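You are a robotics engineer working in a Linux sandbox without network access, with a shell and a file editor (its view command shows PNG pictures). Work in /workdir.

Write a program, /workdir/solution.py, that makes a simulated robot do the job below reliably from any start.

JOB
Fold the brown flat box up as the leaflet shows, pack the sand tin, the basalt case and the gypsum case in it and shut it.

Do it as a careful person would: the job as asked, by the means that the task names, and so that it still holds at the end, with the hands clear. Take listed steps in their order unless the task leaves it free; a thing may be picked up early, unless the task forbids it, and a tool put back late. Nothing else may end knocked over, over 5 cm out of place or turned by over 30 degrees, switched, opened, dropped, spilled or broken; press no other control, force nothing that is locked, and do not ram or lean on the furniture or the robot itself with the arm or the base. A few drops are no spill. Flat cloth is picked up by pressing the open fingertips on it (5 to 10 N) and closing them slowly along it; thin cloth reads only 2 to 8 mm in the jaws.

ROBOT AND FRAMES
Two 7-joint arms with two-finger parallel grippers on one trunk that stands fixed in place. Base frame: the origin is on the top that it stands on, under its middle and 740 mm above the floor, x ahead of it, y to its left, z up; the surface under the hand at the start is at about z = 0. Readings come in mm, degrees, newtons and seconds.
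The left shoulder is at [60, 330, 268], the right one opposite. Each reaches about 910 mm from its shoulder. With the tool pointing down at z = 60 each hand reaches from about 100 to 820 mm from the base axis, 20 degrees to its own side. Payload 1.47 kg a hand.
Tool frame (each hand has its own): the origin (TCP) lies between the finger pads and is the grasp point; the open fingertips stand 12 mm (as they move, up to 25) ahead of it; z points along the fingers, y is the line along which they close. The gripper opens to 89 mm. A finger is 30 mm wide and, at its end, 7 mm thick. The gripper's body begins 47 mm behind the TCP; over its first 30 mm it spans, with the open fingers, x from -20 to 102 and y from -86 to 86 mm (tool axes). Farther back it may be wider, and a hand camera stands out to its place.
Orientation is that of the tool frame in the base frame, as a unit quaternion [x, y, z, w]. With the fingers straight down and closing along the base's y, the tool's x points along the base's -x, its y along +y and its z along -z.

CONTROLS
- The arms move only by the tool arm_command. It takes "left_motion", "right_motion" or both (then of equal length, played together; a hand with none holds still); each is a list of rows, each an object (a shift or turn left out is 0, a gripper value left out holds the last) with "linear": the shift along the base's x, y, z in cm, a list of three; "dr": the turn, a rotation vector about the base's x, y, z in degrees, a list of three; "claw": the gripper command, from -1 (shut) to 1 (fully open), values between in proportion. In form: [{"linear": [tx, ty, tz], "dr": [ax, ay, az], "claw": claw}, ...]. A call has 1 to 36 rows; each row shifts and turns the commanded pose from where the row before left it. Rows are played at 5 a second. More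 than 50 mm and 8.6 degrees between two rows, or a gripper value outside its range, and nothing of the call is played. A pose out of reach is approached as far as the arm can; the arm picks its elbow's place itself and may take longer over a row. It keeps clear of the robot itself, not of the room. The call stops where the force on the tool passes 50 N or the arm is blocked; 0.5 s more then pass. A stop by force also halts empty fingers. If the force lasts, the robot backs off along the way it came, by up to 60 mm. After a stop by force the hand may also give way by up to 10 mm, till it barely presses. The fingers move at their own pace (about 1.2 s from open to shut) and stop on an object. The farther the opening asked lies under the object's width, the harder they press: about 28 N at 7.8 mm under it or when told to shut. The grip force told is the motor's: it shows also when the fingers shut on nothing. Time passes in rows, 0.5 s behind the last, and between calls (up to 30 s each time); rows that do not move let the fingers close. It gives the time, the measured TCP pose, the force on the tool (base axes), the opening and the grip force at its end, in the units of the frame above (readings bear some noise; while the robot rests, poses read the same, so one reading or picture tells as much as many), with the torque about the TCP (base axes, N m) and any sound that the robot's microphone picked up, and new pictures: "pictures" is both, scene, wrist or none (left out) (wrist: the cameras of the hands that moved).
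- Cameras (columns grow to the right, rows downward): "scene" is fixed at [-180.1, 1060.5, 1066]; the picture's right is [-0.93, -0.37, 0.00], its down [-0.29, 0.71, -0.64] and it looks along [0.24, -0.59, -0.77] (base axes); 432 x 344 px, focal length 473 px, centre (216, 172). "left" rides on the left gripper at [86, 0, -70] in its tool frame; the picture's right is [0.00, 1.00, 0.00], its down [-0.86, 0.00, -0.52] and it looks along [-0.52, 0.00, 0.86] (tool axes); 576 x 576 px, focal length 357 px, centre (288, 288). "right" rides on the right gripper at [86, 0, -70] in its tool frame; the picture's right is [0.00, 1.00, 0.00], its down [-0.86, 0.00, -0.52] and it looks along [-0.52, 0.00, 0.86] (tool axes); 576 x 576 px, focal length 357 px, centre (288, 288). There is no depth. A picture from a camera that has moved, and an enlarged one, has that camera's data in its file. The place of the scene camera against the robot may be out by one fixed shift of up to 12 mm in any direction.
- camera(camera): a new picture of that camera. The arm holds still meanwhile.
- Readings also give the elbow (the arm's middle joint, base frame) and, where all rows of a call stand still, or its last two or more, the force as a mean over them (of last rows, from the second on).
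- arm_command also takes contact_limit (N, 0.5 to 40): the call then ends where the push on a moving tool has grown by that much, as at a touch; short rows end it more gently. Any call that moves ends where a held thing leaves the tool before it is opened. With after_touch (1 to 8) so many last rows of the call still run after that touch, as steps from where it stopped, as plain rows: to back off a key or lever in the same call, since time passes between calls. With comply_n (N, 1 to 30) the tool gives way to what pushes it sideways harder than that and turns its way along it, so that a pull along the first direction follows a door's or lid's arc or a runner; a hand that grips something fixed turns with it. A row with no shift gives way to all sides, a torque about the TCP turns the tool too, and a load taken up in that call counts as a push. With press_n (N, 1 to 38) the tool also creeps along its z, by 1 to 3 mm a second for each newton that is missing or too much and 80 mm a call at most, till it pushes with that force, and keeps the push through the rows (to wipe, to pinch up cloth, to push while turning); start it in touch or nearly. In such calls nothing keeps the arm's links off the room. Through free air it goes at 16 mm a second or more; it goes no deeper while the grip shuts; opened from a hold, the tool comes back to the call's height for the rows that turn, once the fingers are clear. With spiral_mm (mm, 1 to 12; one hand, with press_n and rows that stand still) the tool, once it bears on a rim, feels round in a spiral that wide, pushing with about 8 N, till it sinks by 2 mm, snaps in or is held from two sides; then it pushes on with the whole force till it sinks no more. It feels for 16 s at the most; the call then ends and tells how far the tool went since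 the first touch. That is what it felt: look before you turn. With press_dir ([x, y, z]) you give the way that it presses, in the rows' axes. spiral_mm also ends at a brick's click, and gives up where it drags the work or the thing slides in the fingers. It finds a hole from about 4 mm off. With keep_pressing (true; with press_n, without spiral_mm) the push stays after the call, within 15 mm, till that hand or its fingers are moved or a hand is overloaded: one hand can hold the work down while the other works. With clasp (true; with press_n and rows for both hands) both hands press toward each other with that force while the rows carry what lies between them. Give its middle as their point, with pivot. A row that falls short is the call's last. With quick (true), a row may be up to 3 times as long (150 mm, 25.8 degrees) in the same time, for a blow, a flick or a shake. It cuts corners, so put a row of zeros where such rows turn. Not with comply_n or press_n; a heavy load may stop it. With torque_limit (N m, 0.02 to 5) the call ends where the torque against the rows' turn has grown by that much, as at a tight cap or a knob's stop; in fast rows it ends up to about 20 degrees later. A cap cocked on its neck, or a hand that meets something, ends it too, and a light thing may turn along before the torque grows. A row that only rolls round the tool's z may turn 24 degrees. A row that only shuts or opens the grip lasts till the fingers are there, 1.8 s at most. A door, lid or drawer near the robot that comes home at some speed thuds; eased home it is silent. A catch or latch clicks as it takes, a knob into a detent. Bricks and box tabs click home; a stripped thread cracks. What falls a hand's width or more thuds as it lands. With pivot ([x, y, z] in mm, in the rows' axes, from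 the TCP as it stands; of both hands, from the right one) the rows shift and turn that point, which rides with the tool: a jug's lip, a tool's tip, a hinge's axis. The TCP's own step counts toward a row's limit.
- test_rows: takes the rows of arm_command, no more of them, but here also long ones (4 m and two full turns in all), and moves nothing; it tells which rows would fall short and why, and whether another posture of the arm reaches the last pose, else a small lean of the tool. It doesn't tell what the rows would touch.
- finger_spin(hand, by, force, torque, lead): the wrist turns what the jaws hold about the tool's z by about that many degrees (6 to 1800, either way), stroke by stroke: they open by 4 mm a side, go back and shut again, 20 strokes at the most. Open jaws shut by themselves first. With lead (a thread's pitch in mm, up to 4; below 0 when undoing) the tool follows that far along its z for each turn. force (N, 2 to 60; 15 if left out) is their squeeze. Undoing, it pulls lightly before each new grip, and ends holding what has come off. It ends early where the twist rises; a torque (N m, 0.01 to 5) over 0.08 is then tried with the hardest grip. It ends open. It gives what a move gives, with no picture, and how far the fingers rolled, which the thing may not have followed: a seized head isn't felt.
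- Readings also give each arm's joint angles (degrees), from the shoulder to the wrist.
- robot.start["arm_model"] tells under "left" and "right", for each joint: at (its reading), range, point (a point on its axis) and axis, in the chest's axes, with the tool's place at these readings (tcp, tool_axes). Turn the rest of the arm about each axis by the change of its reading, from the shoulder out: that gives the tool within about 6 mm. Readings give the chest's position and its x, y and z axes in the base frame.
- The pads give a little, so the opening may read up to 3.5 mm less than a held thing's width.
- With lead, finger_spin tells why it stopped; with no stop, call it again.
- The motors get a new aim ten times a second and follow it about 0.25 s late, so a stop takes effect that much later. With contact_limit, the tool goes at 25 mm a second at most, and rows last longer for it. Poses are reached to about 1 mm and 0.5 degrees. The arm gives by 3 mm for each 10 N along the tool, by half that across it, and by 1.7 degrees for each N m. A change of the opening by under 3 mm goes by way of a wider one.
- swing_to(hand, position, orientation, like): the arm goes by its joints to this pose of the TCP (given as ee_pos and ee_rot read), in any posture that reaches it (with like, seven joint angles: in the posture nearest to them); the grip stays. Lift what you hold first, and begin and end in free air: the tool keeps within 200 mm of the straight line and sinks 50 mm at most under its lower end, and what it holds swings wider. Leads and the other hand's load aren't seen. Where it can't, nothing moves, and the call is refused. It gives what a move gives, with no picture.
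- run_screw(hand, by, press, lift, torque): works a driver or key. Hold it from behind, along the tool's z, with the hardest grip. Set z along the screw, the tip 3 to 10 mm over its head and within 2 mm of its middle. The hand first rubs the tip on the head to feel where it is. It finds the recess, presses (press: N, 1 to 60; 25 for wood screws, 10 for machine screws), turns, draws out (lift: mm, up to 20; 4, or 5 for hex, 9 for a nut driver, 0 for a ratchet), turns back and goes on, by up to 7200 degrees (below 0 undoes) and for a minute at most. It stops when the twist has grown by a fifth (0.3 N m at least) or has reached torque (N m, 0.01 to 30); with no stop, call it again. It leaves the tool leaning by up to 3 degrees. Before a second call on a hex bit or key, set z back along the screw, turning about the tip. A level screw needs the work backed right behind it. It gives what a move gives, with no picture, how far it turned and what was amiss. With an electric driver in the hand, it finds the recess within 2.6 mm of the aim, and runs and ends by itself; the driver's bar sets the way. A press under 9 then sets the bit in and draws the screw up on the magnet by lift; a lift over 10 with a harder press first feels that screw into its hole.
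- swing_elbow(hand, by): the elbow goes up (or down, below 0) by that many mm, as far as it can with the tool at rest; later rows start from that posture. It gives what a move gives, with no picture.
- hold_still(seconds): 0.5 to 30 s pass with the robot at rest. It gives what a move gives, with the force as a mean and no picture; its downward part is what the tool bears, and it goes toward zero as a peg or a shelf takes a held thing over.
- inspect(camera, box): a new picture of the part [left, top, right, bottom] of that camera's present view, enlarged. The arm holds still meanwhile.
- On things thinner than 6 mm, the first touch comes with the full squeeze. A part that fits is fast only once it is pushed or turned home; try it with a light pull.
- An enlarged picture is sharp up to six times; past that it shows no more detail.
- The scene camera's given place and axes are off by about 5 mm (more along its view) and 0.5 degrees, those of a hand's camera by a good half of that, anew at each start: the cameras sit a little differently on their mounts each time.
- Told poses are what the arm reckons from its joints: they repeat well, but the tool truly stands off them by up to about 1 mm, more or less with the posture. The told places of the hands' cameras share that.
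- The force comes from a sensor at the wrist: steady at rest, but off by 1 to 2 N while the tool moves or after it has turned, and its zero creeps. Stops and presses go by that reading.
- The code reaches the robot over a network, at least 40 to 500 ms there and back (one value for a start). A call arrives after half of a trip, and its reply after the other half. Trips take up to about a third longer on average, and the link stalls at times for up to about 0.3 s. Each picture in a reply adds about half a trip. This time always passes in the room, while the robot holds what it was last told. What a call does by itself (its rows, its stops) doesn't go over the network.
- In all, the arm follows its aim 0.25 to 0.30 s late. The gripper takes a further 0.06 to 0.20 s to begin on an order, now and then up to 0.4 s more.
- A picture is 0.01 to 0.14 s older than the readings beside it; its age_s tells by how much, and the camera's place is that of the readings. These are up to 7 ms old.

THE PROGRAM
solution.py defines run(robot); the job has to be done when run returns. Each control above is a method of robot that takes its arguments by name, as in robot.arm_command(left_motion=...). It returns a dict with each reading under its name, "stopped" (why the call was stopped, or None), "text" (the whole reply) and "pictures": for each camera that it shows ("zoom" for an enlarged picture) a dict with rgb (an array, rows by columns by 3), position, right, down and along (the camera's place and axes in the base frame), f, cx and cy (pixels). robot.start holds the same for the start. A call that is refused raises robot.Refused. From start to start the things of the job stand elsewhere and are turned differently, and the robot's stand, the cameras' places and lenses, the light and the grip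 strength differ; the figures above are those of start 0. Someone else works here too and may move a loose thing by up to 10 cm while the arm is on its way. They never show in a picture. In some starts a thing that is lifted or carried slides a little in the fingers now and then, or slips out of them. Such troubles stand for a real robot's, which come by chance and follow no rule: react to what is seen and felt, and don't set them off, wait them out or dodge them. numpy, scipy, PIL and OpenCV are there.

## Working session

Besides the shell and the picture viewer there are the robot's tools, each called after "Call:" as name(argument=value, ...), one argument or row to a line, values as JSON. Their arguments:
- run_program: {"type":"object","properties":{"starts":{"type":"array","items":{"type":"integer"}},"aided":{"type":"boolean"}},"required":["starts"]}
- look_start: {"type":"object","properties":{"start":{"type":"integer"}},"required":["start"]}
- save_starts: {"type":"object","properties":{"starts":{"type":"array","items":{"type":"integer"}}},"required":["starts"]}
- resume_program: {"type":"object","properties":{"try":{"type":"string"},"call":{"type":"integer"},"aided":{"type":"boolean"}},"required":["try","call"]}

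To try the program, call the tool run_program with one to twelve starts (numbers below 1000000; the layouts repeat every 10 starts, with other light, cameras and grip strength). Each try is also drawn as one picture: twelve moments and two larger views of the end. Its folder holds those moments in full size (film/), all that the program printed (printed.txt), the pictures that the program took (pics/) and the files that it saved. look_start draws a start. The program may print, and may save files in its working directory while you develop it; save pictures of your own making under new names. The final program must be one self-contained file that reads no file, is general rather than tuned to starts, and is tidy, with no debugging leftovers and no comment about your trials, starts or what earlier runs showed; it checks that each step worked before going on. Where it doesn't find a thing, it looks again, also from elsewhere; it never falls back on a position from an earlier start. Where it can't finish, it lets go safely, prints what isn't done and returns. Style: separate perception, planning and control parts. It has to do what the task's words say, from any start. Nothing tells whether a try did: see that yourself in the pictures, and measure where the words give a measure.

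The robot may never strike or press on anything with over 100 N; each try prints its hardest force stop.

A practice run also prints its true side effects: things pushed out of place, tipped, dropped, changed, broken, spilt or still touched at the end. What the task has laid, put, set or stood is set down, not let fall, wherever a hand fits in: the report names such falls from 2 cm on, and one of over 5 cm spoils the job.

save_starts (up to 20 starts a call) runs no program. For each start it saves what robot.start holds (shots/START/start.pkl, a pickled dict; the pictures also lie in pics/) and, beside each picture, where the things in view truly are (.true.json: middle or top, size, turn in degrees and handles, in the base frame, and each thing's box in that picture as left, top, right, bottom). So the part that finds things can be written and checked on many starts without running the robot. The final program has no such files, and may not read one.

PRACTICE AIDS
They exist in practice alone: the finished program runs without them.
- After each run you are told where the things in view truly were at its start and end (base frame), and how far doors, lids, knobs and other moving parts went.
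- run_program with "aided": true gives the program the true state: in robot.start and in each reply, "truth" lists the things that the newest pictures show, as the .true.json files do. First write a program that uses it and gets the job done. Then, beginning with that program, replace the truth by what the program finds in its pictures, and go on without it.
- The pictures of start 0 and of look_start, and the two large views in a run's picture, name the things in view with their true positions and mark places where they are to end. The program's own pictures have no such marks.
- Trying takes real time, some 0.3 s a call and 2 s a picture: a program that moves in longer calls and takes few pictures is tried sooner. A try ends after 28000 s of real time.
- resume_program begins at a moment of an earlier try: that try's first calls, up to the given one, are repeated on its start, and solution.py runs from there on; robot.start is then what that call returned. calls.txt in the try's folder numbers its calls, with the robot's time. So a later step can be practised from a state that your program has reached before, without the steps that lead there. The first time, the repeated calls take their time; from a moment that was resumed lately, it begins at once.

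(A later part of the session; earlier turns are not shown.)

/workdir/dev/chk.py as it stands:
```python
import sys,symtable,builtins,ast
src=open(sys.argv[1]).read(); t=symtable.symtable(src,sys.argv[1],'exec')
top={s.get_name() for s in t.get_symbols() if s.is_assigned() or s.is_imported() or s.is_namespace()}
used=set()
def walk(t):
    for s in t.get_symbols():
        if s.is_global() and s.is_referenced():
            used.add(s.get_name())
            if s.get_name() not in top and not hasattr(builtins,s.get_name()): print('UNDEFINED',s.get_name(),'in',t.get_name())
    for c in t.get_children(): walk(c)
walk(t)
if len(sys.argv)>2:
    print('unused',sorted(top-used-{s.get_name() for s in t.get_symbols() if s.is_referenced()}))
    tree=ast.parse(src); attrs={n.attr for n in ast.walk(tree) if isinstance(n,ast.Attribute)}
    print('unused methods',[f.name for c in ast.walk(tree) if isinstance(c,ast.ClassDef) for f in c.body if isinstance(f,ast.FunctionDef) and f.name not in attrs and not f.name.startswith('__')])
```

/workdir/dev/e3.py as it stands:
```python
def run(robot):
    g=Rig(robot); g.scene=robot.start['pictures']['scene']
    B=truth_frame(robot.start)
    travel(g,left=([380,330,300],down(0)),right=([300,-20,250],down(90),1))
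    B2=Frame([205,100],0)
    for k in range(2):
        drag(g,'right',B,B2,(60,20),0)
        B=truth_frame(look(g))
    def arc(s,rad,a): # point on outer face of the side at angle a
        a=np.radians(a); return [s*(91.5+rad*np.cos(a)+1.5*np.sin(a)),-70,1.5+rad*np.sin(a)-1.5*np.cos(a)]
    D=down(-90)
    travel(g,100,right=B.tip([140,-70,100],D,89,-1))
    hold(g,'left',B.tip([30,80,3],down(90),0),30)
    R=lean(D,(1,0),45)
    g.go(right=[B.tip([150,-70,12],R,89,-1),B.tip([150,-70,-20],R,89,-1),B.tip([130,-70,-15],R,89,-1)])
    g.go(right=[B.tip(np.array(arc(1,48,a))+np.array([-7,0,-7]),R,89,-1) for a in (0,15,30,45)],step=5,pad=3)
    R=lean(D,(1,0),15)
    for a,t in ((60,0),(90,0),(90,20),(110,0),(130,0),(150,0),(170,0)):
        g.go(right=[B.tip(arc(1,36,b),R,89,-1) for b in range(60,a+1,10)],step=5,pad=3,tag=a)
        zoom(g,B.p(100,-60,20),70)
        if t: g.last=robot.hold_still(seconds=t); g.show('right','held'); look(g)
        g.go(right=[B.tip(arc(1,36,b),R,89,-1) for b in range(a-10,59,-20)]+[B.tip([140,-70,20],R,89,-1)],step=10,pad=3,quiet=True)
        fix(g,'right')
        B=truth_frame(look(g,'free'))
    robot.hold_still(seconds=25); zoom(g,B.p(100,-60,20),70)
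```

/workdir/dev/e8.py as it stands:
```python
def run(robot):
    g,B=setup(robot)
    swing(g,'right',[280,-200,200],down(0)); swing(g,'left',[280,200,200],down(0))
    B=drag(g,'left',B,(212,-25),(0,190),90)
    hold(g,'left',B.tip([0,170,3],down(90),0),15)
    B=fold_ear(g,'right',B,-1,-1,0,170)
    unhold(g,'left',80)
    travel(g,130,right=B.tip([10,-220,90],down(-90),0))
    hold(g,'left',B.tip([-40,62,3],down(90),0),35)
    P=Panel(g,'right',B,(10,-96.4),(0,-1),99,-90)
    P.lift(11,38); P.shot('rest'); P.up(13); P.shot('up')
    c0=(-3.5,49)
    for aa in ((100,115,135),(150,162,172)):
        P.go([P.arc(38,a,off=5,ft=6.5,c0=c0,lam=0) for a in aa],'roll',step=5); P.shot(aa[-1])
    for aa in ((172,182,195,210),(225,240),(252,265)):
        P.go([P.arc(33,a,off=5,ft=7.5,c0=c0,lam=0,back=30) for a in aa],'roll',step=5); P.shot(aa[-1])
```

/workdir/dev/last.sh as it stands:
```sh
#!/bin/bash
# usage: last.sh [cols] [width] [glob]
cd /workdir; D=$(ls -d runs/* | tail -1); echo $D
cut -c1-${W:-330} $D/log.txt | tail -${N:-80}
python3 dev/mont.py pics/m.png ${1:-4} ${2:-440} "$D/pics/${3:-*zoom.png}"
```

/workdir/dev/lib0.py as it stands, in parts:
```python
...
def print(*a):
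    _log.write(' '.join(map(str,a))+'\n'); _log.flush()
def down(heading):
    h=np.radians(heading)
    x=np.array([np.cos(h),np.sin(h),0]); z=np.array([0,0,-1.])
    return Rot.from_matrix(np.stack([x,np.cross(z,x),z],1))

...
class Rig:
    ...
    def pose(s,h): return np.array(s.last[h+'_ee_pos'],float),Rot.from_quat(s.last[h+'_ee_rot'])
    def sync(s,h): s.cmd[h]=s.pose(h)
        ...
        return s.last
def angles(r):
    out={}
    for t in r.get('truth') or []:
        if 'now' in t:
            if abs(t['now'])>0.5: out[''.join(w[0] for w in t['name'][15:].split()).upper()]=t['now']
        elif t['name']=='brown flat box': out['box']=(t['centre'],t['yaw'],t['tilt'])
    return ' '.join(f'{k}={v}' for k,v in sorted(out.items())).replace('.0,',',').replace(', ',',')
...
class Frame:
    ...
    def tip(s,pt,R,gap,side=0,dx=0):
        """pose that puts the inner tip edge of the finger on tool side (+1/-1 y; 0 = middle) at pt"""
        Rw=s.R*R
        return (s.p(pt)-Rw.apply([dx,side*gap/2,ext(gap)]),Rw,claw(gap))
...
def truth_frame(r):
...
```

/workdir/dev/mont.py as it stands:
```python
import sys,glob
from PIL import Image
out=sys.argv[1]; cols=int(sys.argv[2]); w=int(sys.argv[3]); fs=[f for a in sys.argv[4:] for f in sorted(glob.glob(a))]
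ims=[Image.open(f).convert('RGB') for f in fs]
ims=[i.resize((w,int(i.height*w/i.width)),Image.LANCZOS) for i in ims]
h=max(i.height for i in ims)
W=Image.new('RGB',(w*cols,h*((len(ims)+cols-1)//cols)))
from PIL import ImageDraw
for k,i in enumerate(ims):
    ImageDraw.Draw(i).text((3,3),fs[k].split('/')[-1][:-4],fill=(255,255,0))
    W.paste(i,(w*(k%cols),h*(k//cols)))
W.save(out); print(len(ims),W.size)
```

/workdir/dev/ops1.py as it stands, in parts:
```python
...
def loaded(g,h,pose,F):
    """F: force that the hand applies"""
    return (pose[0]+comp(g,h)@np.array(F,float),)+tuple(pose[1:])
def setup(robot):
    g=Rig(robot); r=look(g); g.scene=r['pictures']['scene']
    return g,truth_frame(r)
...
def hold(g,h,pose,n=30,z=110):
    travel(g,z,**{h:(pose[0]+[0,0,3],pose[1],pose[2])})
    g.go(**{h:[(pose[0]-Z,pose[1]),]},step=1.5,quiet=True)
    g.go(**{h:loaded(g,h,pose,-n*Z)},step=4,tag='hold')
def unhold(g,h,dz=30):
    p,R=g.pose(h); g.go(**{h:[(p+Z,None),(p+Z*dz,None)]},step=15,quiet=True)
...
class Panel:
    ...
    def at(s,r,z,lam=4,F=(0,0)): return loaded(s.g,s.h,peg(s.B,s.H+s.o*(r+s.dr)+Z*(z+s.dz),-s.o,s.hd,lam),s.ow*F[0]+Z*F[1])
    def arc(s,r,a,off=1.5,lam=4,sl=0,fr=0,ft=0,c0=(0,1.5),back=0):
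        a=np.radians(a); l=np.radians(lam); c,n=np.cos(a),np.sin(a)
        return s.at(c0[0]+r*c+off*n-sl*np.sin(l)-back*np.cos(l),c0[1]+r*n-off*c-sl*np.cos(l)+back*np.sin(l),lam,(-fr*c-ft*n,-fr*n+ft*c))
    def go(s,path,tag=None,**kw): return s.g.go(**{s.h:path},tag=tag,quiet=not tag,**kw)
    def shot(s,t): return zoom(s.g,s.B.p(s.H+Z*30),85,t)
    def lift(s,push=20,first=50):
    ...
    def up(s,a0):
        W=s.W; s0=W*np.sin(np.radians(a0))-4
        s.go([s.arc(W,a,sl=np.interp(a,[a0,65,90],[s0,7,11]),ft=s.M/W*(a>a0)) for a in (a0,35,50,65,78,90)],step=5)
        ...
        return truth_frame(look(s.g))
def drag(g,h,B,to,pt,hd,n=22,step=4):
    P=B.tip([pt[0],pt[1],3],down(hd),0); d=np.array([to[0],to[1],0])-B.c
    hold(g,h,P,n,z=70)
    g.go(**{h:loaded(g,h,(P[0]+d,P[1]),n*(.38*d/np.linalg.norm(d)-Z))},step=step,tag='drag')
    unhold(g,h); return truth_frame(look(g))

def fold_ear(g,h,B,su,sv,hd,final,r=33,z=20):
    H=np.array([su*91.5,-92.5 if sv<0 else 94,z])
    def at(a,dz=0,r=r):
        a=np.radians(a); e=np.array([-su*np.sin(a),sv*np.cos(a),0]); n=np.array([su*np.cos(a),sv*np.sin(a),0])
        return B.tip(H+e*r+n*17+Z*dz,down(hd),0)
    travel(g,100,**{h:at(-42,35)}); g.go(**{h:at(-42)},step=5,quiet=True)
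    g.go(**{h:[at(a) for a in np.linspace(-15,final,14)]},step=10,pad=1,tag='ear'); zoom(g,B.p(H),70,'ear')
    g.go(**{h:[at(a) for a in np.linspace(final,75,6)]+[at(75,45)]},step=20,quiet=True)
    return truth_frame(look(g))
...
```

```bash
cd /workdir && W=130 dev/last.sh 4 400 2>/dev/null | head -60
```

```text
runs/027_start51
LOOK  RBE=1.1 box=([212,-68,2.0],-1,0)
swing 239.8 [-16. -45.  -1. 159.  -0.  66. -16.] []
swing 242.4 [ 30. -44.   1. 158.   0.  66.  31.] []
   NOTE ['stopped in row 4 (left hand): the force on the tool passed its limit at 50 N (the readings are from after the stop); the
0 0 90 18 6 F [-1.2, 0.2, 1.1] gap 0.0 hand [-0.5  7.5  0.6] box [1. 6.] 0.0
   NOTE ['stopped in row 11 (left hand): the force on the tool passed its limit at 50 N (the readings are from after the stop); th
0 0 90 18 6 F [-1.3, -0.1, 2.4] gap 0.0 hand [ 0.2 51.5  0.6] box [ 3. 40.] 0.2
   NOTE ['stopped in row 8 (left hand): the force on the tool passed its limit at 50 N (the readings are from after the stop); the
0 6 90 18 6 F [-1.1, -0.3, 2.2] gap 0.0 hand [-1.  30.   0.8] box [ 0. 25.] 0.0
   NOTE ['stopped in row 11 (left hand): the force on the tool passed its limit at 50 N (the readings are from after the stop); th
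0 6 90 18 6 F [-1.6, 0.5, 2.5] gap 0.0 hand [ -0.3 -47.6   0.6] box [  1. -43.] 0.0
   NOTE ['stopped in row 4 (left hand): the force on the tool passed its limit at 50 N (the readings are from after the stop); the
70 0 90 18 6 F [-1.5, 1.4, 4.4] gap 70.0 hand [1.2 9.9 1. ] box [1. 9.] 0.0
   NOTE ['stopped in row 4 (left hand): the force on the tool passed its limit at 50 N (the readings are from after the stop); the
70 0 90 18 6 F [-1.6, 2.0, 4.9] gap 70.0 hand [0.7 8.5 1.1] box [1. 7.] -0.2
   NOTE ['stopped in row 11 (left hand): the force on the tool passed its limit at 50 N (the readings are from after the stop); th
70 0 0 18 6 F [-2.3, 0.0, 4.0] gap 70.4 hand [ 0.9 50.8  1.1] box [ 1. 41.] 0.2
   NOTE ['stopped in row 3 (left hand): the force on the tool passed its limit at 50 N (the readings are from after the stop); the
   NOTE ['stopped in row 2 (left hand): the held thing left the tool; the commanded pose is now the measured one']
70 0 0 18 6 F [-1.8, 0.3, 4.2] gap 70.4 hand [-0.3 -3.1  1. ] box [ 0. -2.] 0.0
   NOTE ['stopped in row 5 (left hand): the force on the tool passed its limit at 50 N (the readings are from after the stop); the
89 0 90 18 6 F [-1.6, 0.6, 3.2] gap 89.1 hand [ -0.5 -13.9   0.3] box [  1. -13.] 0.5
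   NOTE ['stopped in row 4 (left hand): the force on the tool passed its limit at 50 N (the readings are from after the stop); the
89 0 90 18 6 F [-1.5, 0.5, 2.1] gap 88.7 hand [ 0.6 -6.4  0.4] box [ 1. -6.] 0.0
   NOTE ['stopped in row 15 (left hand): the force on the tool passed its limit at 50 N (the readings are from after the stop); th
40 0 90 18 6 F [-1.2, 0.4, 4.4] gap 40.5 hand [ -0.6 -71.1  -1.2] box [  1. -66.] 0.0
   NOTE ['stopped in row 4 (left hand): the force on the tool passed its limit at 50 N (the readings are from after the stop); the
40 0 90 18 6 F [-1.1, 1.4, 3.1] gap 39.4 hand [0.5 5.9 0.6] box [1. 6.] 0.0
   NOTE ['stopped in row 4 (left hand): the force on the tool passed its limit at 50 N (the readings are from after the stop); the
70 6 90 18 6 F [-1.5, 1.6, 4.6] gap 70.4 hand [1.7 7.3 1. ] box [1. 6.] 0.0
   NOTE ['stopped in row 3 (left hand): the force on the tool passed its limit at 50 N (the readings are from after the stop); the
70 6 90 18 6 F [-1.8, 1.6, 5.4] gap 70.4 hand [0.6 3.5 1.1] box [1. 3.] 0.0
70 0 90 8 6 F [-0.2, -2.8, 6.9] gap 71.1 hand [ -1.  102.4  -0.7] box [ 5. 82.] 0.7
   NOTE ['stopped in row 4 (left hand): the held thing left the tool; the commanded pose is now the measured one']
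70 0 90 8 6 F [0.0, -0.4, 1.9] gap 69.7 hand [ -0.1 -12.9   0.3] box [  0. -14.] 0.0
   NOTE ['stopped in row 3 (left hand): the held thing left the tool; the commanded pose is now the measured one']
70 0 90 18 12 F [-1.6, 1.5, 5.8] gap 72.4 hand [  -1.7 -101.1   -2.6] box [ -4. -89.] -0.7
   NOTE ['stopped in row 3 (left hand): the held thing left the tool; the commanded pose is now the measured one']
70 0 90 18 12 F [-0.3, -1.6, 9.1] gap 72.8 hand [ -1.9 105.5  -3.6] box [ 5. 83.] 1.1
0 6 90 8 6 F [-1.6, 4.2, 10.3] gap 0.0 hand [ -0.8 -99.3  -0.3] box [  1. -75.] -0.7
0 6 90 8 6 F [-0.1, -3.2, 9.9] gap 0.0 hand [  0.6 102.2  -0.2] box [ 6. 69.] 0.2
```

```bash
cd /workdir && python3 - <<'EOF'
t=open('dev/ops1.py').read()
a=t.index("def drag(g,h,B,to"); b=t.index("def fold_ear")
t=t[:a]+'''def drag(g,h,B,to,pt,hd,n=9,step=5):
    for k in range(3):
        P=B.tip([pt[0],pt[1],3],down(hd),0); d=np.array([to[0],to[1],0])-B.c
        if np.linalg.norm(d)<8: break
        hold(g,h,P,n,z=70)
        g.go(**{h:loaded(g,h,(P[0]+d*1.25,P[1]),n*(.38*d/np.linalg.norm(d)-Z))},step=step,quiet=True)
        unhold(g,h); B=truth_frame(g.robot.camera(camera='scene')); print('dragged',B.c,round(B.yaw,1))
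    return B
'''+t[b:]
t=t.replace("loaded(g,h,pose,-n*Z)},step=4,tag='hold')","loaded(g,h,pose,-n*Z)},step=2,tag='hold',quiet=n<20)")
open('dev/ops1.py','w').write(t)
t=open('dev/e8.py').read().replace("(212,-25)","(212,15)").replace("down(90),0),35)","down(90),0),30)")
open('dev/e8.py','w').write(t)
EOF
cat dev/lib0.py dev/ops1.py dev/e8.py > solution.py; python3 dev/chk.py solution.py
```

```text
(no output)
```

Call:
resume_program(
  try="024_start51",
  call=194,
  aided=true,
)

```text
start 51: the program ran to its end; ended at 517 s after 50 calls; force stops 0; side effects: post box is still touched; picture: runs/028_start51/film.png
truly, at the start (base frame, mm): brown flat box middle [97.0, 167.0, 2.0], turned 4.0 degrees; sand tin middle [22.0, -116.0, 10.0], turned -17.0 degrees; brown flat box inside top [97.0, 169.0, 3.0], turned 4.0 degrees; basalt case middle [232.0, -152.0, 10.0], turned 60.0 degrees; gypsum case middle [121.0, -150.0, 10.0], turned 87.0 degrees; brown flat box right side middle [213.0, 176.0, 2.0], turned to 0.0 degrees (shut 90.0, open 0.0); brown flat box right back ear middle [204.0, 295.0, 2.0], turned to 0.0 degrees (shut 90.0, open 0.0); brown flat box right front ear middle [221.0, 53.0, 2.0], turned to -0.0 degrees (shut 90.0, open 0.0); brown flat box right lid wing middle [185.0, 414.0, 2.0], turned to 0.0 degrees (shut 90.0, open 0.0); brown flat box back wall middle [88.0, 288.0, 2.0], turned to -0.0 degrees (shut 90.0, open 0.0); brown flat box inner wall middle [110.0, -7.0, 2.0], turned to 0.0 degrees (shut 90.0, open 0.0); brown flat box front wall middle [106.0, 47.0, 2.0], turned to -0.0 degrees (shut 90.0, open 0.0); brown flat box wall top middle [108.0, 19.0, 2.0], turned to -0.0 degrees (shut 90.0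, open 0.0)
truly, at the end (base frame, mm): brown flat box middle [214.0, 15.0, 1.0], turned -1.0 degrees; sand tin middle [-100.0, -180.0, 10.0], turned 75.0 degrees; brown flat box inside top [214.0, 16.0, 3.0], turned -1.0 degrees; brown flat box left back ear middle [147.0, 109.0, 29.0], turned to 88.4 degrees (shut 90.0, open 0.0); brown flat box front wall middle [212.0, -106.0, 2.0], turned to 0.1 degrees (shut 90.0, open 0.0); brown flat box right front ear middle [279.0, -80.0, 30.0], turned to 87.7 degrees (shut 90.0, open 0.0); brown flat box back wall middle [215.0, 135.0, 2.0], turned to 0.2 degrees (shut 90.0, open 0.0); brown flat box left front ear middle [147.0, -78.0, 29.0], turned to 89.6 degrees (shut 90.0, open 0.0); brown flat box wall top middle [212.0, -134.0, 2.0], turned to -0.1 degrees (shut 90.0, open 0.0); brown flat box left side middle [119.0, 16.0, 25.0], turned to 82.4 degrees (shut 90.0, open 0.0); brown flat box inner wall middle [212.0, -160.0, 2.0], turned to -0.0 degrees (shut 90.0, open 0.0); brown flat box right back ear middle [284.0, 107.0, 30.0], turned to 89.5 degrees (shut 90.0, open 0.0); brown flat box right side middle [309.0, 14.0, 25.0], turned to 80.2 degrees (shut 90.0, open 0.0); brown flat box lid middle [217.0, 251.0, 2.0], turned to -0.2 degrees (shut 90.0, open 0.0); brown flat box left lid wing middle [111.0, 255.0, 2.0], turned to 0.2 degrees (shut 90.0, open 0.0); brown flat box right lid wing middle [322.0, 253.0, 2.0], turned to 0.4 degrees (shut 90.0, open 0.0)
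truly, parts that move: brown flat box right side turns from 90 (shut) to 0 (open) degrees: 0 at the start, 0 to 80.2 on the way, 80.2 at the end; brown flat box right back ear turns from 90 (shut) to 0 (open) degrees: 0 at the start, 0 to 89.9 on the way, 89.5 at the end; brown flat box right front ear turns from 90 (shut) to 0 (open) degrees: -0 at the start, -0 to 88 on the way, 87.7 at the end; brown flat box right lid wing turns from 90 (shut) to 0 (open) degrees: 0 at the start, 0 to 0.4 on the way, 0.4 at the end; brown flat box back wall turns from 90 (shut) to 0 (open) degrees: -0 at the start, -0.1 to 0.2 on the way, 0.2 at the end; brown flat box inner wall turns from 90 (shut) to 0 (open) degrees: 0 at the start, 0 to 0.2 on the way, -0 at the end; brown flat box front wall turns from 90 (shut) to 0 (open) degrees: -0 at the start, -0 to 0.1 on the way, 0.1 at the end; brown flat box wall top turns from 90 (shut) to 0 (open) degrees: -0 at the start, -0.2 to -0 on the way, -0.1 at the end
```

```bash
cd /workdir && dev/last.sh 4 400 2>&1 | head -60; tail -18 runs/028*/calls.txt | tr '\n' ';'
```

```text
runs/028_start51
LOOK  LBE=88.8 LFE=-16.7 LS=81.8 RBE=89.9 RFE=88.0 RS=80.2 box=([210,-65,2.0],-1,0)
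swing 425.9 [ 30. -44.   0. 158.   0.  66.  31.] []
swing 428.5 [ 30. -44.   0. 158.   0.  66.  30.] []
[433] fix l p=[214.8,125.2,30.9] e=[1.1,0.2,0.5] F=[-0.5,0.0,0.4] g=0.0
   NOTE ["left hand out of reach, approached as far as the arm can: row 20 (row 20: the arm would meet the robot's body; short by 5.0 mm and 0.0 degrees)"]
dragged [215.  -8.   0.] -1.1
[447] fix l p=[218.2,181.8,31.3] e=[-0.5,-0.2,0.9] F=[-0.5,0.3,0.3] g=0.0
dragged [213.  13.   0.] -1.1
[467] ear r p=[142.9,-48.4,44.8] e=[0.1,0.2,0.4] F=[1.2,1.2,-0.9] g=0.0
ZOOM ear LBE=88.5 LFE=168.7 LS=82.5 RBE=89.6 RFE=87.8 RS=80.2 box=([214,13,2.0],-1,0)
LOOK  LBE=88.5 LFE=89.7 LS=82.4 RBE=89.6 RFE=87.7 box=([214,13,2.0],-1,0)
[482] hold l p=[174.9,76.3,27.0] e=[3.0,-7.4,11.8] F=[-1.7,-2.0,25.7] g=0.0
dz -0.06 dr 0.87
[493] lift r p=[222.8,-176.1,85.7] e=[-0.3,-0.4,0.2] F=[0.6,1.2,-0.8] g=0.0
ZOOM rest LBE=88.4 LFE=89.6 LS=82.4 RBE=89.5 RFE=87.7 RS=80.2 box=([214,14,1.0],-1,0)
ZOOM up LBE=88.4 LFE=89.6 LS=82.4 RBE=89.5 RFE=87.7 RS=80.2 box=([214,15,1.0],-1,0)
[507] roll r p=[222.3,-71.9,103.0] e=[-0.5,-0.2,0.4] F=[0.6,0.9,-1.0] g=0.0
ZOOM 135 LBE=88.4 LFE=89.6 LS=82.4 RBE=89.5 RFE=87.7 RS=80.2 box=([214,15,1.0],-1,0)
[510] roll r p=[222.1,-60.7,80.8] e=[-0.3,-0.5,-0.0] F=[0.9,1.1,-0.9] g=0.0
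ZOOM 172 LBE=88.4 LFE=89.6 LS=82.4 RBE=89.5 RFE=87.7 RS=80.2 box=([214,15,1.0],-1,0)
[513] roll r p=[221.9,-39.0,57.3] e=[-0.2,-0.5,0.1] F=[0.7,1.1,-0.8] g=0.0
ZOOM 210 LBE=88.4 LFE=89.6 LS=82.4 RBE=89.5 RFE=87.7 RS=80.2 box=([214,15,1.0],-1,0)
[515] roll r p=[221.6,-50.3,43.9] e=[-0.4,-0.4,0.1] F=[0.4,1.3,-1.0] g=0.0
ZOOM 240 LBE=88.4 LFE=89.6 LS=82.4 RBE=89.5 RFE=87.7 RS=80.2 box=([214,15,1.0],-1,0)
[516] roll r p=[221.4,-62.7,39.4] e=[-0.5,-0.1,0.8] F=[0.6,1.0,-0.6] g=0.0
ZOOM 265 LBE=88.4 LFE=89.6 LS=82.4 RBE=89.5 RFE=87.7 RS=80.2 box=([214,15,1.0],-1,0)
8 (1600, 636)
227 486.3 s arm_command;228 487.9 s arm_command;229 490.4 s arm_command;230 493.3 s arm_command;231 497.3 s arm_command;232 497.5 s inspect;233 504.9 s arm_command;234 505.1 s inspect;235 507.4 s arm_command;236 507.6 s inspect;237 509.6 s arm_command;238 509.8 s inspect;239 512.9 s arm_command;240 513.0 s inspect;241 514.7 s arm_command;242 514.9 s inspect;243 516.5 s arm_command;244 516.7 s inspect;
```

```bash
cd /workdir && cat > dev/e8.py <<'EOF'
def run(robot):
    g,B=setup(robot)
    unhold(g,'left',20)
    hold(g,'left',B.tip([-30,62,3],down(90),0),38)
    P=Panel(g,'right',B,(10,-146),(0,-1),50,-90)
    P.lift(20,50); P.shot('rest')
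    P=Panel(g,'right',B,(10,-96.4),(0,-1),97,-90)
    P.up(9); P.shot('up')
    c0=(-3.5,49)
    for aa in ((115,135),(150,162,172)):
        P.go([P.arc(38,a,off=5,ft=6.5,c0=c0,lam=0) for a in aa],'roll',step=5); P.shot(aa[-1])
    for aa in ((172,182,195,210),(225,240),(252,265)):
        P.go([P.arc(33,a,off=5,ft=7.5,c0=c0,lam=0,back=30) for a in aa],'roll',step=5); P.shot(aa[-1])
EOF
sed -i "s/if abs(t\['now'\])>0.5:/if abs(t['now']-SEEN.get(t['name'],0))>1.2: SEEN[t['name']]=t['now'];/; s/^def angles/SEEN={}\ndef angles/" dev/lib0.py
cat dev/lib0.py dev/ops1.py dev/e8.py > solution.py; python3 dev/chk.py solution.py
```

```text
(no output)
```

Call:
resume_program(
  try="028_start51",
  call=226,
  aided=true,
)

```text
start 51: the program ran to its end; ended at 529 s after 24 calls; force stops 2, the hardest at 52 N; side effects: post box is still touched; post box back is still touched; picture: runs/029_start51/film.png
truly, at the start (base frame, mm): brown flat box middle [97.0, 167.0, 2.0], turned 4.0 degrees; sand tin middle [22.0, -116.0, 10.0], turned -17.0 degrees; brown flat box inside top [97.0, 169.0, 3.0], turned 4.0 degrees; basalt case middle [232.0, -152.0, 10.0], turned 60.0 degrees; gypsum case middle [121.0, -150.0, 10.0], turned 87.0 degrees; brown flat box right side middle [213.0, 176.0, 2.0], turned to 0.0 degrees (shut 90.0, open 0.0); brown flat box right back ear middle [204.0, 295.0, 2.0], turned to 0.0 degrees (shut 90.0, open 0.0); brown flat box right front ear middle [221.0, 53.0, 2.0], turned to -0.0 degrees (shut 90.0, open 0.0); brown flat box right lid wing middle [185.0, 414.0, 2.0], turned to 0.0 degrees (shut 90.0, open 0.0); brown flat box back wall middle [88.0, 288.0, 2.0], turned to -0.0 degrees (shut 90.0, open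 0.0); brown flat box inner wall middle [110.0, -7.0, 2.0], turned to 0.0 degrees (shut 90.0, open 0.0); brown flat box front wall middle [106.0, 47.0, 2.0], turned to -0.0 degrees (shut 90.0, open 0.0); brown flat box wall top middle [108.0, 19.0, 2.0], turned to -0.0 degrees (shut 90.0, open 0.0)
truly, at the end (base frame, mm): brown flat box middle [212.0, -18.0, 2.0], turned -2.0 degrees; sand tin middle [-100.0, -180.0, 10.0], turned 75.0 degrees; brown flat box inside top [212.0, -16.0, 3.0], turned -2.0 degrees; brown flat box left back ear middle [148.0, 83.0, 27.0], turned to 78.3 degrees (shut 90.0, open 0.0); brown flat box back wall middle [216.0, 103.0, 2.0], turned to 0.0 degrees (shut 90.0, open 0.0); brown flat box front wall middle [208.0, -129.0, 21.0], turned to 51.8 degrees (shut 90.0, open 0.0); brown flat box right front ear middle [273.0, -114.0, 28.0], turned to 88.1 degrees (shut 90.0, open 0.0); brown flat box inner wall middle [208.0, -133.0, 65.0], turned to 54.9 degrees (shut 90.0, open 0.0); brown flat box wall top middle [207.0, -145.0, 43.0], turned to 17.6 degrees (shut 90.0, open 0.0); brown flat box right side middle [305.0, -21.0, 26.0], turned to 85.6 degrees (shut 90.0, open 0.0); brown flat box right back ear middle [281.0, 74.0, 27.0], turned to 89.2 degrees (shut 90.0, open 0.0); brown flat box left side middle [118.0, -14.0, 26.0], turned to 85.7 degrees (shut 90.0, open 0.0); brown flat box lid middle [219.0, 219.0, 2.0], turned to -0.0 degrees (shut 90.0, open 0.0); brown flat box left lid wing middle [114.0, 225.0, 2.0], turned to 0.2 degrees (shut 90.0, open 0.0); brown flat box right lid wing middle [325.0, 218.0, 2.0], turned to 0.4 degrees (shut 90.0, open 0.0); brown flat box lid flap middle [223.0, 329.0, 2.0], turned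 to 0.3 degrees (shut 90.0, open 0.0)
truly, parts that move: brown flat box right side turns from 90 (shut) to 0 (open) degrees: 0 at the start, 0 to 85.6 on the way, 85.6 at the end; brown flat box right back ear turns from 90 (shut) to 0 (open) degrees: 0 at the start, 0 to 89.9 on the way, 89.2 at the end; brown flat box right front ear turns from 90 (shut) to 0 (open) degrees: -0 at the start, -0 to 103.6 on the way, 88.1 at the end; brown flat box right lid wing turns from 90 (shut) to 0 (open) degrees: 0 at the start, 0 to 0.4 on the way, 0.4 at the end; brown flat box back wall turns from 90 (shut) to 0 (open) degrees: -0 at the start, -0.1 to 0.4 on the way, 0 at the end; brown flat box inner wall turns from 90 (shut) to 0 (open) degrees: 0 at the start, 0 to 104.5 on the way, 54.9 at the end; brown flat box front wall turns from 90 (shut) to 0 (open) degrees: -0 at the start, -0.1 to 92.4 on the way, 51.8 at the end; brown flat box wall top turns from 90 (shut) to 0 (open) degrees: -0 at the start, -0.2 to 38.2 on the way, 17.6 at the end
```

```bash
cd /workdir && dev/last.sh 4 400 2>&1 | head -60; tail -18 runs/029*/calls.txt | tr '\n' ';'
```

```text
runs/029_start51
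LOOK  LBE=88.5 LFE=89.6 LS=82.4 RBE=89.6 RFE=87.7 RS=80.2 box=([213,14,2.0],-1,0)
   NOTE ['stopped in row 8 (left hand): the force on the tool passed its limit at 50 N (the readings are from after the stop); the commanded pose is now the measured one']
[494] hold l p=[184.1,77.2,26.8] e=[4.3,-9.5,14.8] F=[-6.4,-2.2,38.1] g=0.0
dz -0.06 dr 0.97
[504] lift r p=[222.5,-179.5,63.1] e=[0.4,-2.0,1.8] F=[-0.5,-11.3,9.2] g=0.0
ZOOM rest IW=17.4 WT=2.3 box=([214,15,1.0],-1,0)
ZOOM up FW=72.4 IW=32.5 WT=11.3 box=([215,15,1.0],-1,0)
[518] roll r p=[222.4,-69.5,103.4] e=[0.5,0.3,0.8] F=[1.2,-0.7,2.0] g=0.0
ZOOM 135 FW=91.2 IW=35.1 LFE=97.1 RFE=95.1 WT=13.2 box=([215,15,1.0],-1,0)
[520] roll r p=[222.6,-56.9,82.9] e=[1.1,1.4,2.0] F=[1.4,0.2,3.6] g=0.0
ZOOM 172 FW=92.4 IW=44.5 LFE=108.4 RFE=103.6 WT=38.2 box=([215,15,1.0],-1,0)
   NOTE ['stopped in row 11 (right hand): the force on the tool passed its limit at 52 N (the readings are from after the stop); the commanded pose is now the measured one']
[524] roll r p=[222.4,-32.3,77.8] e=[1.2,4.4,20.5] F=[0.5,1.2,3.0] g=0.0
ZOOM 210 IW=58.3 LFE=99.8 RFE=98.6 RS=81.5 WT=35.7 box=([215,16,2.0],-1,0)
[526] roll r p=[223.7,-39.7,52.0] e=[2.5,8.2,8.2] F=[-0.5,7.5,17.5] g=0.0
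ZOOM 240 FW=88.7 IW=104.5 LFE=89.4 LS=84.8 RFE=89.4 RS=84.7 WT=38.2 box=([215,15,2.0],-1,0)
[529] roll r p=[221.0,-61.7,36.1] e=[-0.0,-1.0,-2.5] F=[0.5,0.7,-0.9] g=0.0
ZOOM 265 FW=51.8 IW=54.9 LBE=78.3 RFE=88.1 WT=17.6 box=([212,-18,2.0],-2,0)
7 (1600, 636)
233 497.7 s arm_command;234 499.2 s arm_command;235 501.4 s arm_command;236 504.4 s arm_command;237 507.8 s arm_command;238 508.0 s inspect;239 515.6 s arm_command;240 515.8 s inspect;241 518.1 s arm_command;242 518.2 s inspect;243 520.3 s arm_command;244 520.5 s inspect;245 523.7 s arm_command;246 523.9 s inspect;247 526.3 s arm_command;248 526.5 s inspect;249 528.7 s arm_command;250 528.9 s inspect;
```

View /workdir/pics/m.png

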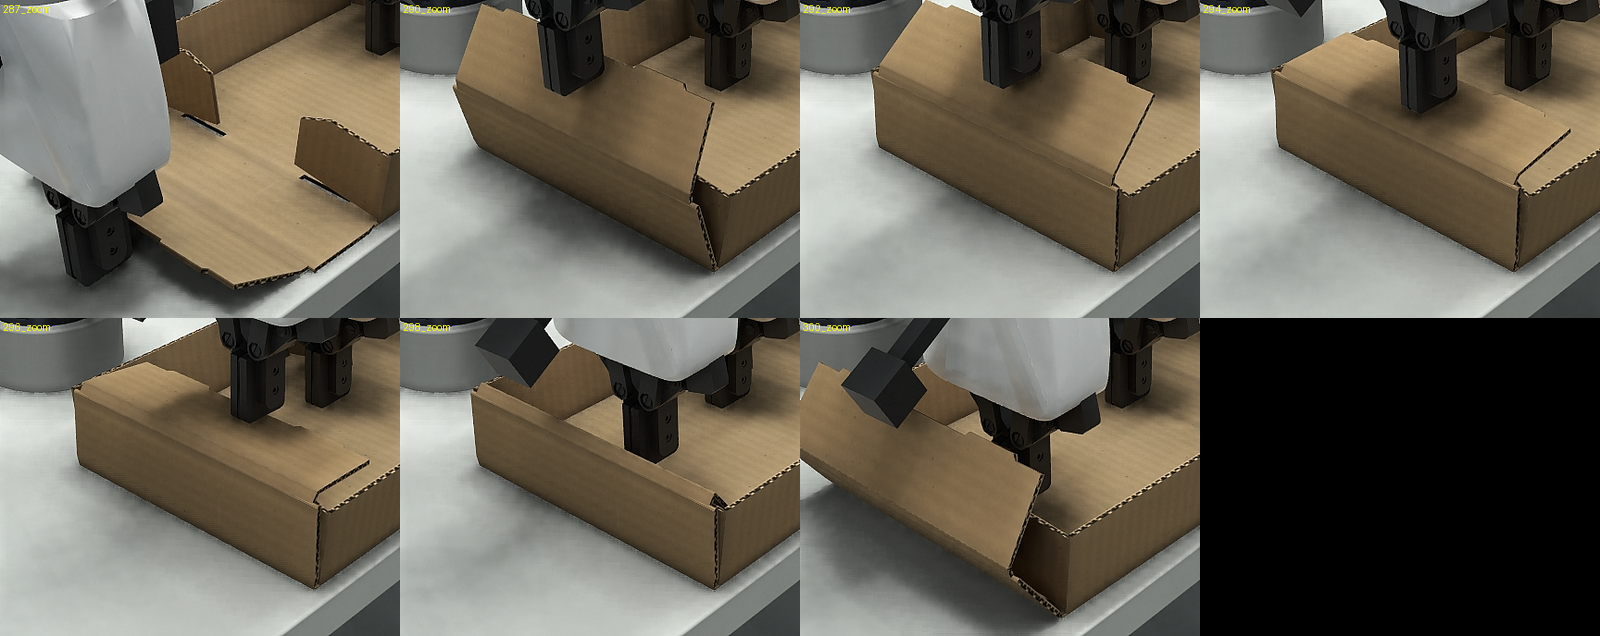

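```bash
cd /workdir && cat > dev/e8.py <<'EOF'
def run(robot):
    g,B=setup(robot)
    g.go(left=(g.pose('left')[0]+Z*25,None),quiet=True); g.sync('left')
    hold(g,'left',B.tip([-30,62,3],down(90),0),26,z=0)
    P=Panel(g,'right',B,(10,-96.4),(0,-1),97,-90)
    c0=(-3.5,51)
    P.go([P.arc(r,a,off=4,ft=5,c0=c0,lam=0,back=b) for r,a,b in ((38,145,0),(42,155,2),(42,165,10),(42,175,20),(33,185,30),(33,200,30))],'roll',step=2.5); P.shot(200)
    for aa in ((215,230),(240,250),(260,),(267,),(274,),(282,)):
        P.go([P.arc(33,a,off=4,ft=9,c0=c0,lam=0,back=30) for a in aa],'roll',step=2.5); P.shot(aa[-1])
    P.go([P.at(-60,18,0),P.at(-60,80,0)],step=10); P.shot('end')
EOF
cat dev/lib0.py dev/ops1.py dev/e8.py > solution.py; python3 dev/chk.py solution.py
```

```text
(no output)
```

Call:
resume_program(
  try="029_start51",
  call=241,
  aided=true,
)

```text
start 51: the program ran to its end; ended at 547 s after 21 calls; force stops 1, the hardest at 50 N; side effects: post box is still touched; post box inner is still touched; picture: runs/030_start51/film.png
truly, at the start (base frame, mm): brown flat box middle [97.0, 167.0, 2.0], turned 4.0 degrees; sand tin middle [22.0, -116.0, 10.0], turned -17.0 degrees; brown flat box inside top [97.0, 169.0, 3.0], turned 4.0 degrees; basalt case middle [232.0, -152.0, 10.0], turned 60.0 degrees; gypsum case middle [121.0, -150.0, 10.0], turned 87.0 degrees; brown flat box right side middle [213.0, 176.0, 2.0], turned to 0.0 degrees (shut 90.0, open 0.0); brown flat box right back ear middle [204.0, 295.0, 2.0], turned to 0.0 degrees (shut 90.0, open 0.0); brown flat box right front ear middle [221.0, 53.0, 2.0], turned to -0.0 degrees (shut 90.0, open 0.0); brown flat box right lid wing middle [185.0, 414.0, 2.0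], turned to 0.0 degrees (shut 90.0, open 0.0); brown flat box back wall middle [88.0, 288.0, 2.0], turned to -0.0 degrees (shut 90.0, open 0.0); brown flat box inner wall middle [110.0, -7.0, 2.0], turned to 0.0 degrees (shut 90.0, open 0.0); brown flat box front wall middle [106.0, 47.0, 2.0], turned to -0.0 degrees (shut 90.0, open 0.0); brown flat box wall top middle [108.0, 19.0, 2.0], turned to -0.0 degrees (shut 90.0, open 0.0)
truly, at the end (base frame, mm): brown flat box middle [212.0, 90.0, 2.0], turned 0.0 degrees; sand tin middle [-100.0, -180.0, 10.0], turned 75.0 degrees; brown flat box inside top [212.0, 91.0, 3.0], turned 0.0 degrees; brown flat box inner wall middle [213.0, -20.0, 78.0], turned to 17.8 degrees (shut 90.0, open 0.0); brown flat box wall top middle [213.0, -21.0, 51.0], turned to 3.5 degrees (shut 90.0, open 0.0); brown flat box left side middle [117.0, 89.0, 25.0], turned to 82.3 degrees (shut 90.0, open 0.0); brown flat box front wall middle [212.0, -14.0, 25.0], turned to 73.8 degrees (shut 90.0, open 0.0); brown flat box right front ear middle [279.0, -4.0, 30.0], turned to 88.0 degrees (shut 90.0, open 0.0); brown flat box left back ear middle [144.0, 184.0, 29.0], turned to 88.2 degrees (shut 90.0, open 0.0); brown flat box right side middle [308.0, 90.0, 25.0], turned to 80.1 degrees (shut 90.0, open 0.0); brown flat box back wall middle [212.0, 210.0, 2.0], turned to 0.1 degrees (shut 90.0, open 0.0); brown flat box right back ear middle [281.0, 183.0, 30.0], turned to 89.3 degrees (shut 90.0, open 0.0); brown flat box lid middle [212.0, 326.0, 2.0], turned to -0.1 degrees (shut 90.0, open 0.0); brown flat box left lid wing middle [106.0, 329.0, 2.0], turned to 0.2 degrees (shut 90.0, open 0.0); brown flat box right lid wing middle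 [317.0, 329.0, 2.0], turned to 0.3 degrees (shut 90.0, open 0.0); brown flat box lid flap middle [211.0, 437.0, 2.0], turned to 0.2 degrees (shut 90.0, open 0.0)
truly, parts that move: brown flat box right side turns from 90 (shut) to 0 (open) degrees: 0 at the start, 0 to 80.2 on the way, 80.1 at the end; brown flat box right back ear turns from 90 (shut) to 0 (open) degrees: 0 at the start, 0 to 89.6 on the way, 89.3 at the end; brown flat box right front ear turns from 90 (shut) to 0 (open) degrees: -0 at the start, -0 to 95.1 on the way, 88 at the end; brown flat box right lid wing turns from 90 (shut) to 0 (open) degrees: 0 at the start, 0 to 0.4 on the way, 0.3 at the end; brown flat box back wall turns from 90 (shut) to 0 (open) degrees: -0 at the start, -0 to 0.4 on the way, 0.1 at the end; brown flat box inner wall turns from 90 (shut) to 0 (open) degrees: 0 at the start, 0 to 40.1 on the way, 17.8 at the end; brown flat box front wall turns from 90 (shut) to 0 (open) degrees: -0 at the start, -0.1 to 91.2 on the way, 73.8 at the end; brown flat box wall top turns from 90 (shut) to 0 (open) degrees: -0 at the start, -0.1 to 13.8 on the way, 3.5 at the end
```

```bash
cd /workdir && dev/last.sh 4 400 2>&1 | head -60; tail -18 runs/030*/calls.txt | tr '\n' ';'
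```

```text
runs/030_start51
LOOK  FW=91.2 IW=35.1 LBE=88.4 LFE=97.1 LS=82.3 RBE=89.5 RFE=95.1 RS=80.1 WT=13.2 box=([215,15,1.0],-1,0)
[525] hold l p=[185.9,77.8,26.9] e=[2.9,-6.6,10.1] F=[-1.1,-0.6,24.7] g=0.0
[532] roll r p=[224.1,-33.0,64.8] e=[0.4,-0.3,-0.4] F=[0.8,-0.4,-0.6] g=0.0
ZOOM 200 FW=80.2 IW=17.9 LFE=89.6 RFE=88.1 WT=2.5 box=([212,90,2.0],0,0)
[535] roll r p=[223.2,-43.8,51.5] e=[0.3,0.5,3.3] F=[-1.8,-4.4,11.1] g=0.0
ZOOM 230 FW=68.4 IW=20.5 WT=4.7 box=([212,90,2.0],0,0)
[538] roll r p=[222.6,-53.7,41.8] e=[-0.1,0.0,-0.3] F=[0.7,0.4,-1.0] g=0.0
ZOOM 250 FW=63.7 box=([212,90,2.0],0,0)
[539] roll r p=[223.0,-58.9,40.1] e=[0.4,0.1,-0.5] F=[0.7,0.8,-1.2] g=0.0
ZOOM 260 FW=61.3 box=([212,90,2.0],0,0)
[540] roll r p=[222.6,-62.2,40.4] e=[-0.0,0.5,0.3] F=[1.0,0.5,-1.0] g=0.0
ZOOM 267 FW=59.7 box=([212,90,2.0],0,0)
[542] roll r p=[223.0,-66.5,39.5] e=[0.3,-0.1,-0.6] F=[0.6,0.5,-0.8] g=0.0
ZOOM 274 FW=57.5 box=([212,90,2.0],0,0)
[543] roll r p=[223.6,-70.3,40.7] e=[0.8,0.3,-0.1] F=[0.4,0.6,-0.5] g=0.0
ZOOM 282 FW=55.2 WT=3.4 box=([212,90,2.0],0,0)
ZOOM end FW=73.8 IW=17.8 box=([212,90,2.0],0,0)
8 (1600, 636)
245 523.2 s arm_command;246 525.3 s arm_command;247 531.9 s arm_command;248 532.0 s inspect;249 535.2 s arm_command;250 535.4 s inspect;251 537.5 s arm_command;252 537.6 s inspect;253 539.1 s arm_command;254 539.3 s inspect;255 540.5 s arm_command;256 540.7 s inspect;257 542.0 s arm_command;258 542.1 s inspect;259 543.4 s arm_command;260 543.6 s inspect;261 546.6 s arm_command;262 546.8 s inspect;
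```

View /workdir/pics/m.png

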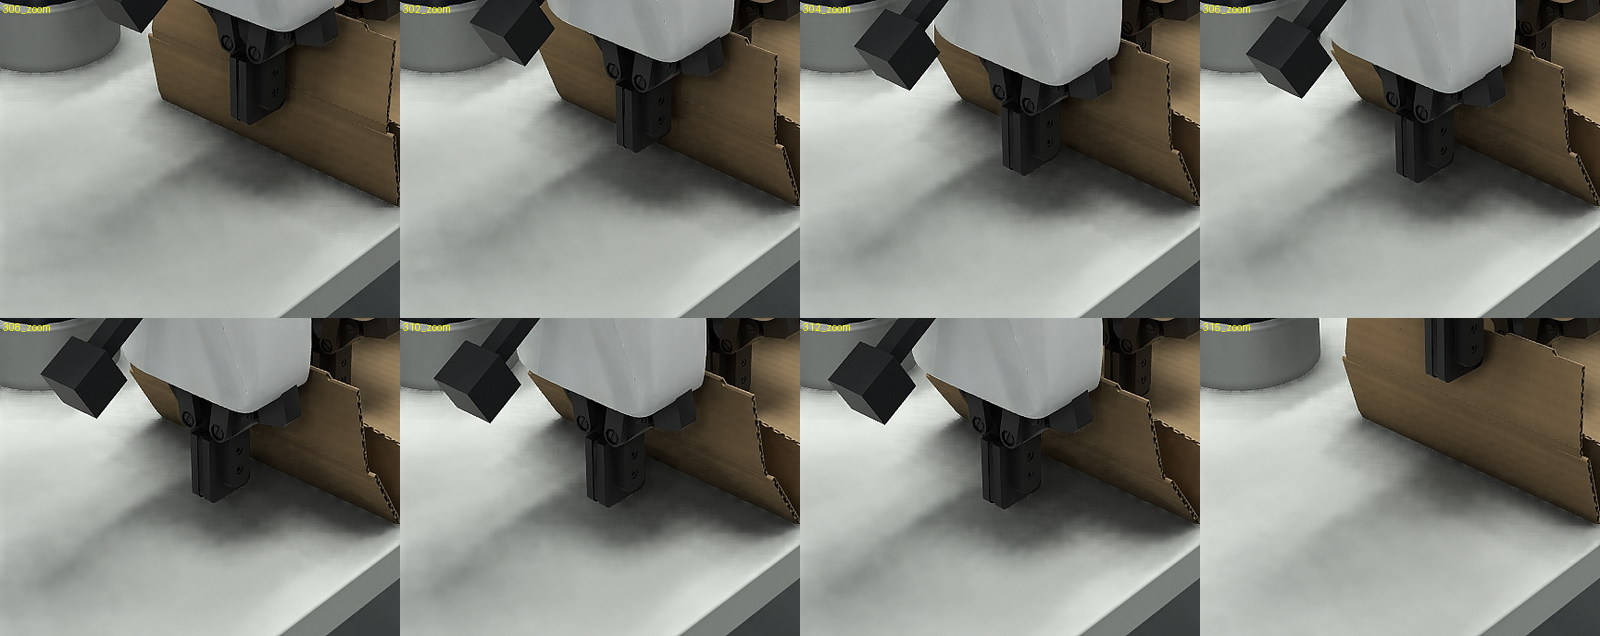

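```bash
cd /workdir && sed -i '3,4d' dev/e8.py && cat dev/lib0.py dev/ops1.py dev/e8.py > solution.py; python3 dev/chk.py solution.py
```

```text
(no output)
```

Call:
resume_program(
  try="029_start51",
  call=241,
  aided=true,
)

```text
start 51: the program ran to its end; ended at 542 s after 17 calls; force stops 1, the hardest at 55 N; side effects: post box is still touched; post box back is still touched; post box left back ear is still touched; picture: runs/031_start51/film.png
truly, at the start (base frame, mm): brown flat box middle [97.0, 167.0, 2.0], turned 4.0 degrees; sand tin middle [22.0, -116.0, 10.0], turned -17.0 degrees; brown flat box inside top [97.0, 169.0, 3.0], turned 4.0 degrees; basalt case middle [232.0, -152.0, 10.0], turned 60.0 degrees; gypsum case middle [121.0, -150.0, 10.0], turned 87.0 degrees; brown flat box right side middle [213.0, 176.0, 2.0], turned to 0.0 degrees (shut 90.0, open 0.0); brown flat box right back ear middle [204.0, 295.0, 2.0], turned to 0.0 degrees (shut 90.0, open 0.0); brown flat box right front ear middle [221.0, 53.0, 2.0], turned to -0.0 degrees (shut 90.0, open 0.0); brown flat box right lid wing middle [185.0, 414.0, 2.0], turned to 0.0 degrees (shut 90.0, open 0.0); brown flat box back wall middle [88.0, 288.0, 2.0], turned to -0.0 degrees (shut 90.0, open 0.0); brown flat box inner wall middle [110.0, -7.0, 2.0], turned to 0.0 degrees (shut 90.0, open 0.0); brown flat box front wall middle [106.0, 47.0, 2.0], turned to -0.0 degrees (shut 90.0, open 0.0); brown flat box wall top middle [108.0, 19.0, 2.0], turned to -0.0 degrees (shut 90.0, open 0.0)
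truly, at the end (base frame, mm): brown flat box middle [213.0, -19.0, 2.0], turned -3.0 degrees; sand tin middle [-100.0, -180.0, 10.0], turned 75.0 degrees; brown flat box inside top [213.0, -18.0, 3.0], turned -3.0 degrees; brown flat box left back ear middle [152.0, 86.0, 27.0], turned to 71.3 degrees (shut 90.0, open 0.0); brown flat box back wall middle [220.0, 101.0, 2.0], turned to 0.0 degrees (shut 90.0, open 0.0); brown flat box right back ear middle [284.0, 70.0, 27.0], turned to 89.2 degrees (shut 90.0, open 0.0); brown flat box inner wall middle [206.0, -127.0, 61.0], turned to 65.3 degrees (shut 90.0, open 0.0); brown flat box left side middle [120.0, -14.0, 26.0], turned to 86.9 degrees (shut 90.0, open 0.0); brown flat box right side middle [305.0, -25.0, 26.0], turned to 87.1 degrees (shut 90.0, open 0.0); brown flat box right front ear middle [271.0, -117.0, 27.0], turned to 88.1 degrees (shut 90.0, open 0.0); brown flat box wall top middle [205.0, -145.0, 43.0], turned to 25.0 degrees (shut 90.0, open 0.0); brown flat box front wall middle [206.0, -130.0, 21.0], turned to 53.2 degrees (shut 90.0, open 0.0); brown flat box lid middle [227.0, 217.0, 2.0], turned to -0.0 degrees (shut 90.0, open 0.0); brown flat box left lid wing middle [122.0, 226.0, 2.0], turned to 0.2 degrees (shut 90.0, open 0.0); brown flat box right lid wing middle [333.0, 213.0, 2.0], turned to 0.3 degrees (shut 90.0, open 0.0); brown flat box lid flap middle [234.0, 327.0, 2.0], turned to 0.3 degrees (shut 90.0, open 0.0)
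truly, parts that move: brown flat box right side turns from 90 (shut) to 0 (open) degrees: 0 at the start, 0 to 87.1 on the way, 87.1 at the end; brown flat box right back ear turns from 90 (shut) to 0 (open) degrees: 0 at the start, 0 to 89.5 on the way, 89.2 at the end; brown flat box right front ear turns from 90 (shut) to 0 (open) degrees: -0 at the start, -0 to 116.6 on the way, 88.1 at the end; brown flat box right lid wing turns from 90 (shut) to 0 (open) degrees: 0 at the start, 0 to 0.4 on the way, 0.3 at the end; brown flat box back wall turns from 90 (shut) to 0 (open) degrees: -0 at the start, -0 to 0.4 on the way, 0 at the end; brown flat box inner wall turns from 90 (shut) to 0 (open) degrees: 0 at the start, 0 to 113.7 on the way, 65.3 at the end; brown flat box front wall turns from 90 (shut) to 0 (open) degrees: -0 at the start, -0 to 93.8 on the way, 53.2 at the end; brown flat box wall top turns from 90 (shut) to 0 (open) degrees: -0 at the start, -0 to 49.6 on the way, 25 at the end
```

```bash
cd /workdir && dev/last.sh 4 330 2>&1 | head -60; tail -3 runs/031*/calls.txt | tr '\n' ';'
```

```text
runs/031_start51
LOOK  FW=91.2 IW=35.1 LBE=88.4 LS=82.3 RBE=89.5 RFE=95.1 RS=80.1 WT=13.2 box=([215,15,1.0],-1,0)
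[524] roll r p=[224.0,-31.3,78.0] e=[0.3,1.4,12.8] F=[-7.0,-12.0,36.3] g=0.0
ZOOM 200 FW=93.7 IW=46.4 LFE=121.0 RFE=116.6 RS=81.6 WT=42.1 box=([215,15,1.0],-1,0)
   NOTE ['stopped in row 5 (right hand): the force on the tool passed its limit at 55 N (the readings are from after the stop); the commanded pose is now the measured one']
[526] roll r p=[223.6,-30.8,78.3] e=[0.6,13.4,30.1] F=[-0.2,0.3,3.1] g=0.0
ZOOM 230 FW=92.0 IW=45.0 RFE=104.7 WT=45.4 box=([214,16,2.0],-1,0)
[532] roll r p=[224.4,-50.9,42.9] e=[1.4,2.7,0.9] F=[1.3,4.0,2.4] g=0.0
ZOOM 250 FW=89.2 IW=110.3 LS=86.8 RFE=89.5 RS=86.8 WT=49.6 box=([215,12,2.0],-1,0)
[534] roll r p=[223.2,-59.2,39.6] e=[0.6,-0.2,-0.9] F=[-0.8,2.6,0.0] g=0.0
ZOOM 260 WT=44.5 box=([213,-1,2.0],-2,0)
[536] roll r p=[224.0,-62.0,38.6] e=[1.4,0.7,-1.5] F=[-0.1,3.9,-0.8] g=0.0
ZOOM 267 IW=113.7 box=([214,-2,2.0],-2,0)
[537] roll r p=[223.2,-66.4,39.2] e=[0.5,-0.0,-0.9] F=[0.8,2.5,-0.2] g=0.0
ZOOM 274 LBE=82.6 WT=42.9 box=([213,-8,2.0],-3,0)
[539] roll r p=[224.4,-70.3,39.5] e=[1.6,0.3,-1.2] F=[0.3,3.9,-1.4] g=0.0
ZOOM 282 FW=87.6 IW=104.7 LBE=71.4 WT=39.1 box=([213,-19,2.0],-3,0)
ZOOM end FW=53.2 IW=65.3 RFE=88.1 WT=25.0 box=([213,-19,2.0],-3,0)
8 (1320, 524)
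256 538.9 s inspect;257 541.9 s arm_command;258 542.1 s inspect;
```

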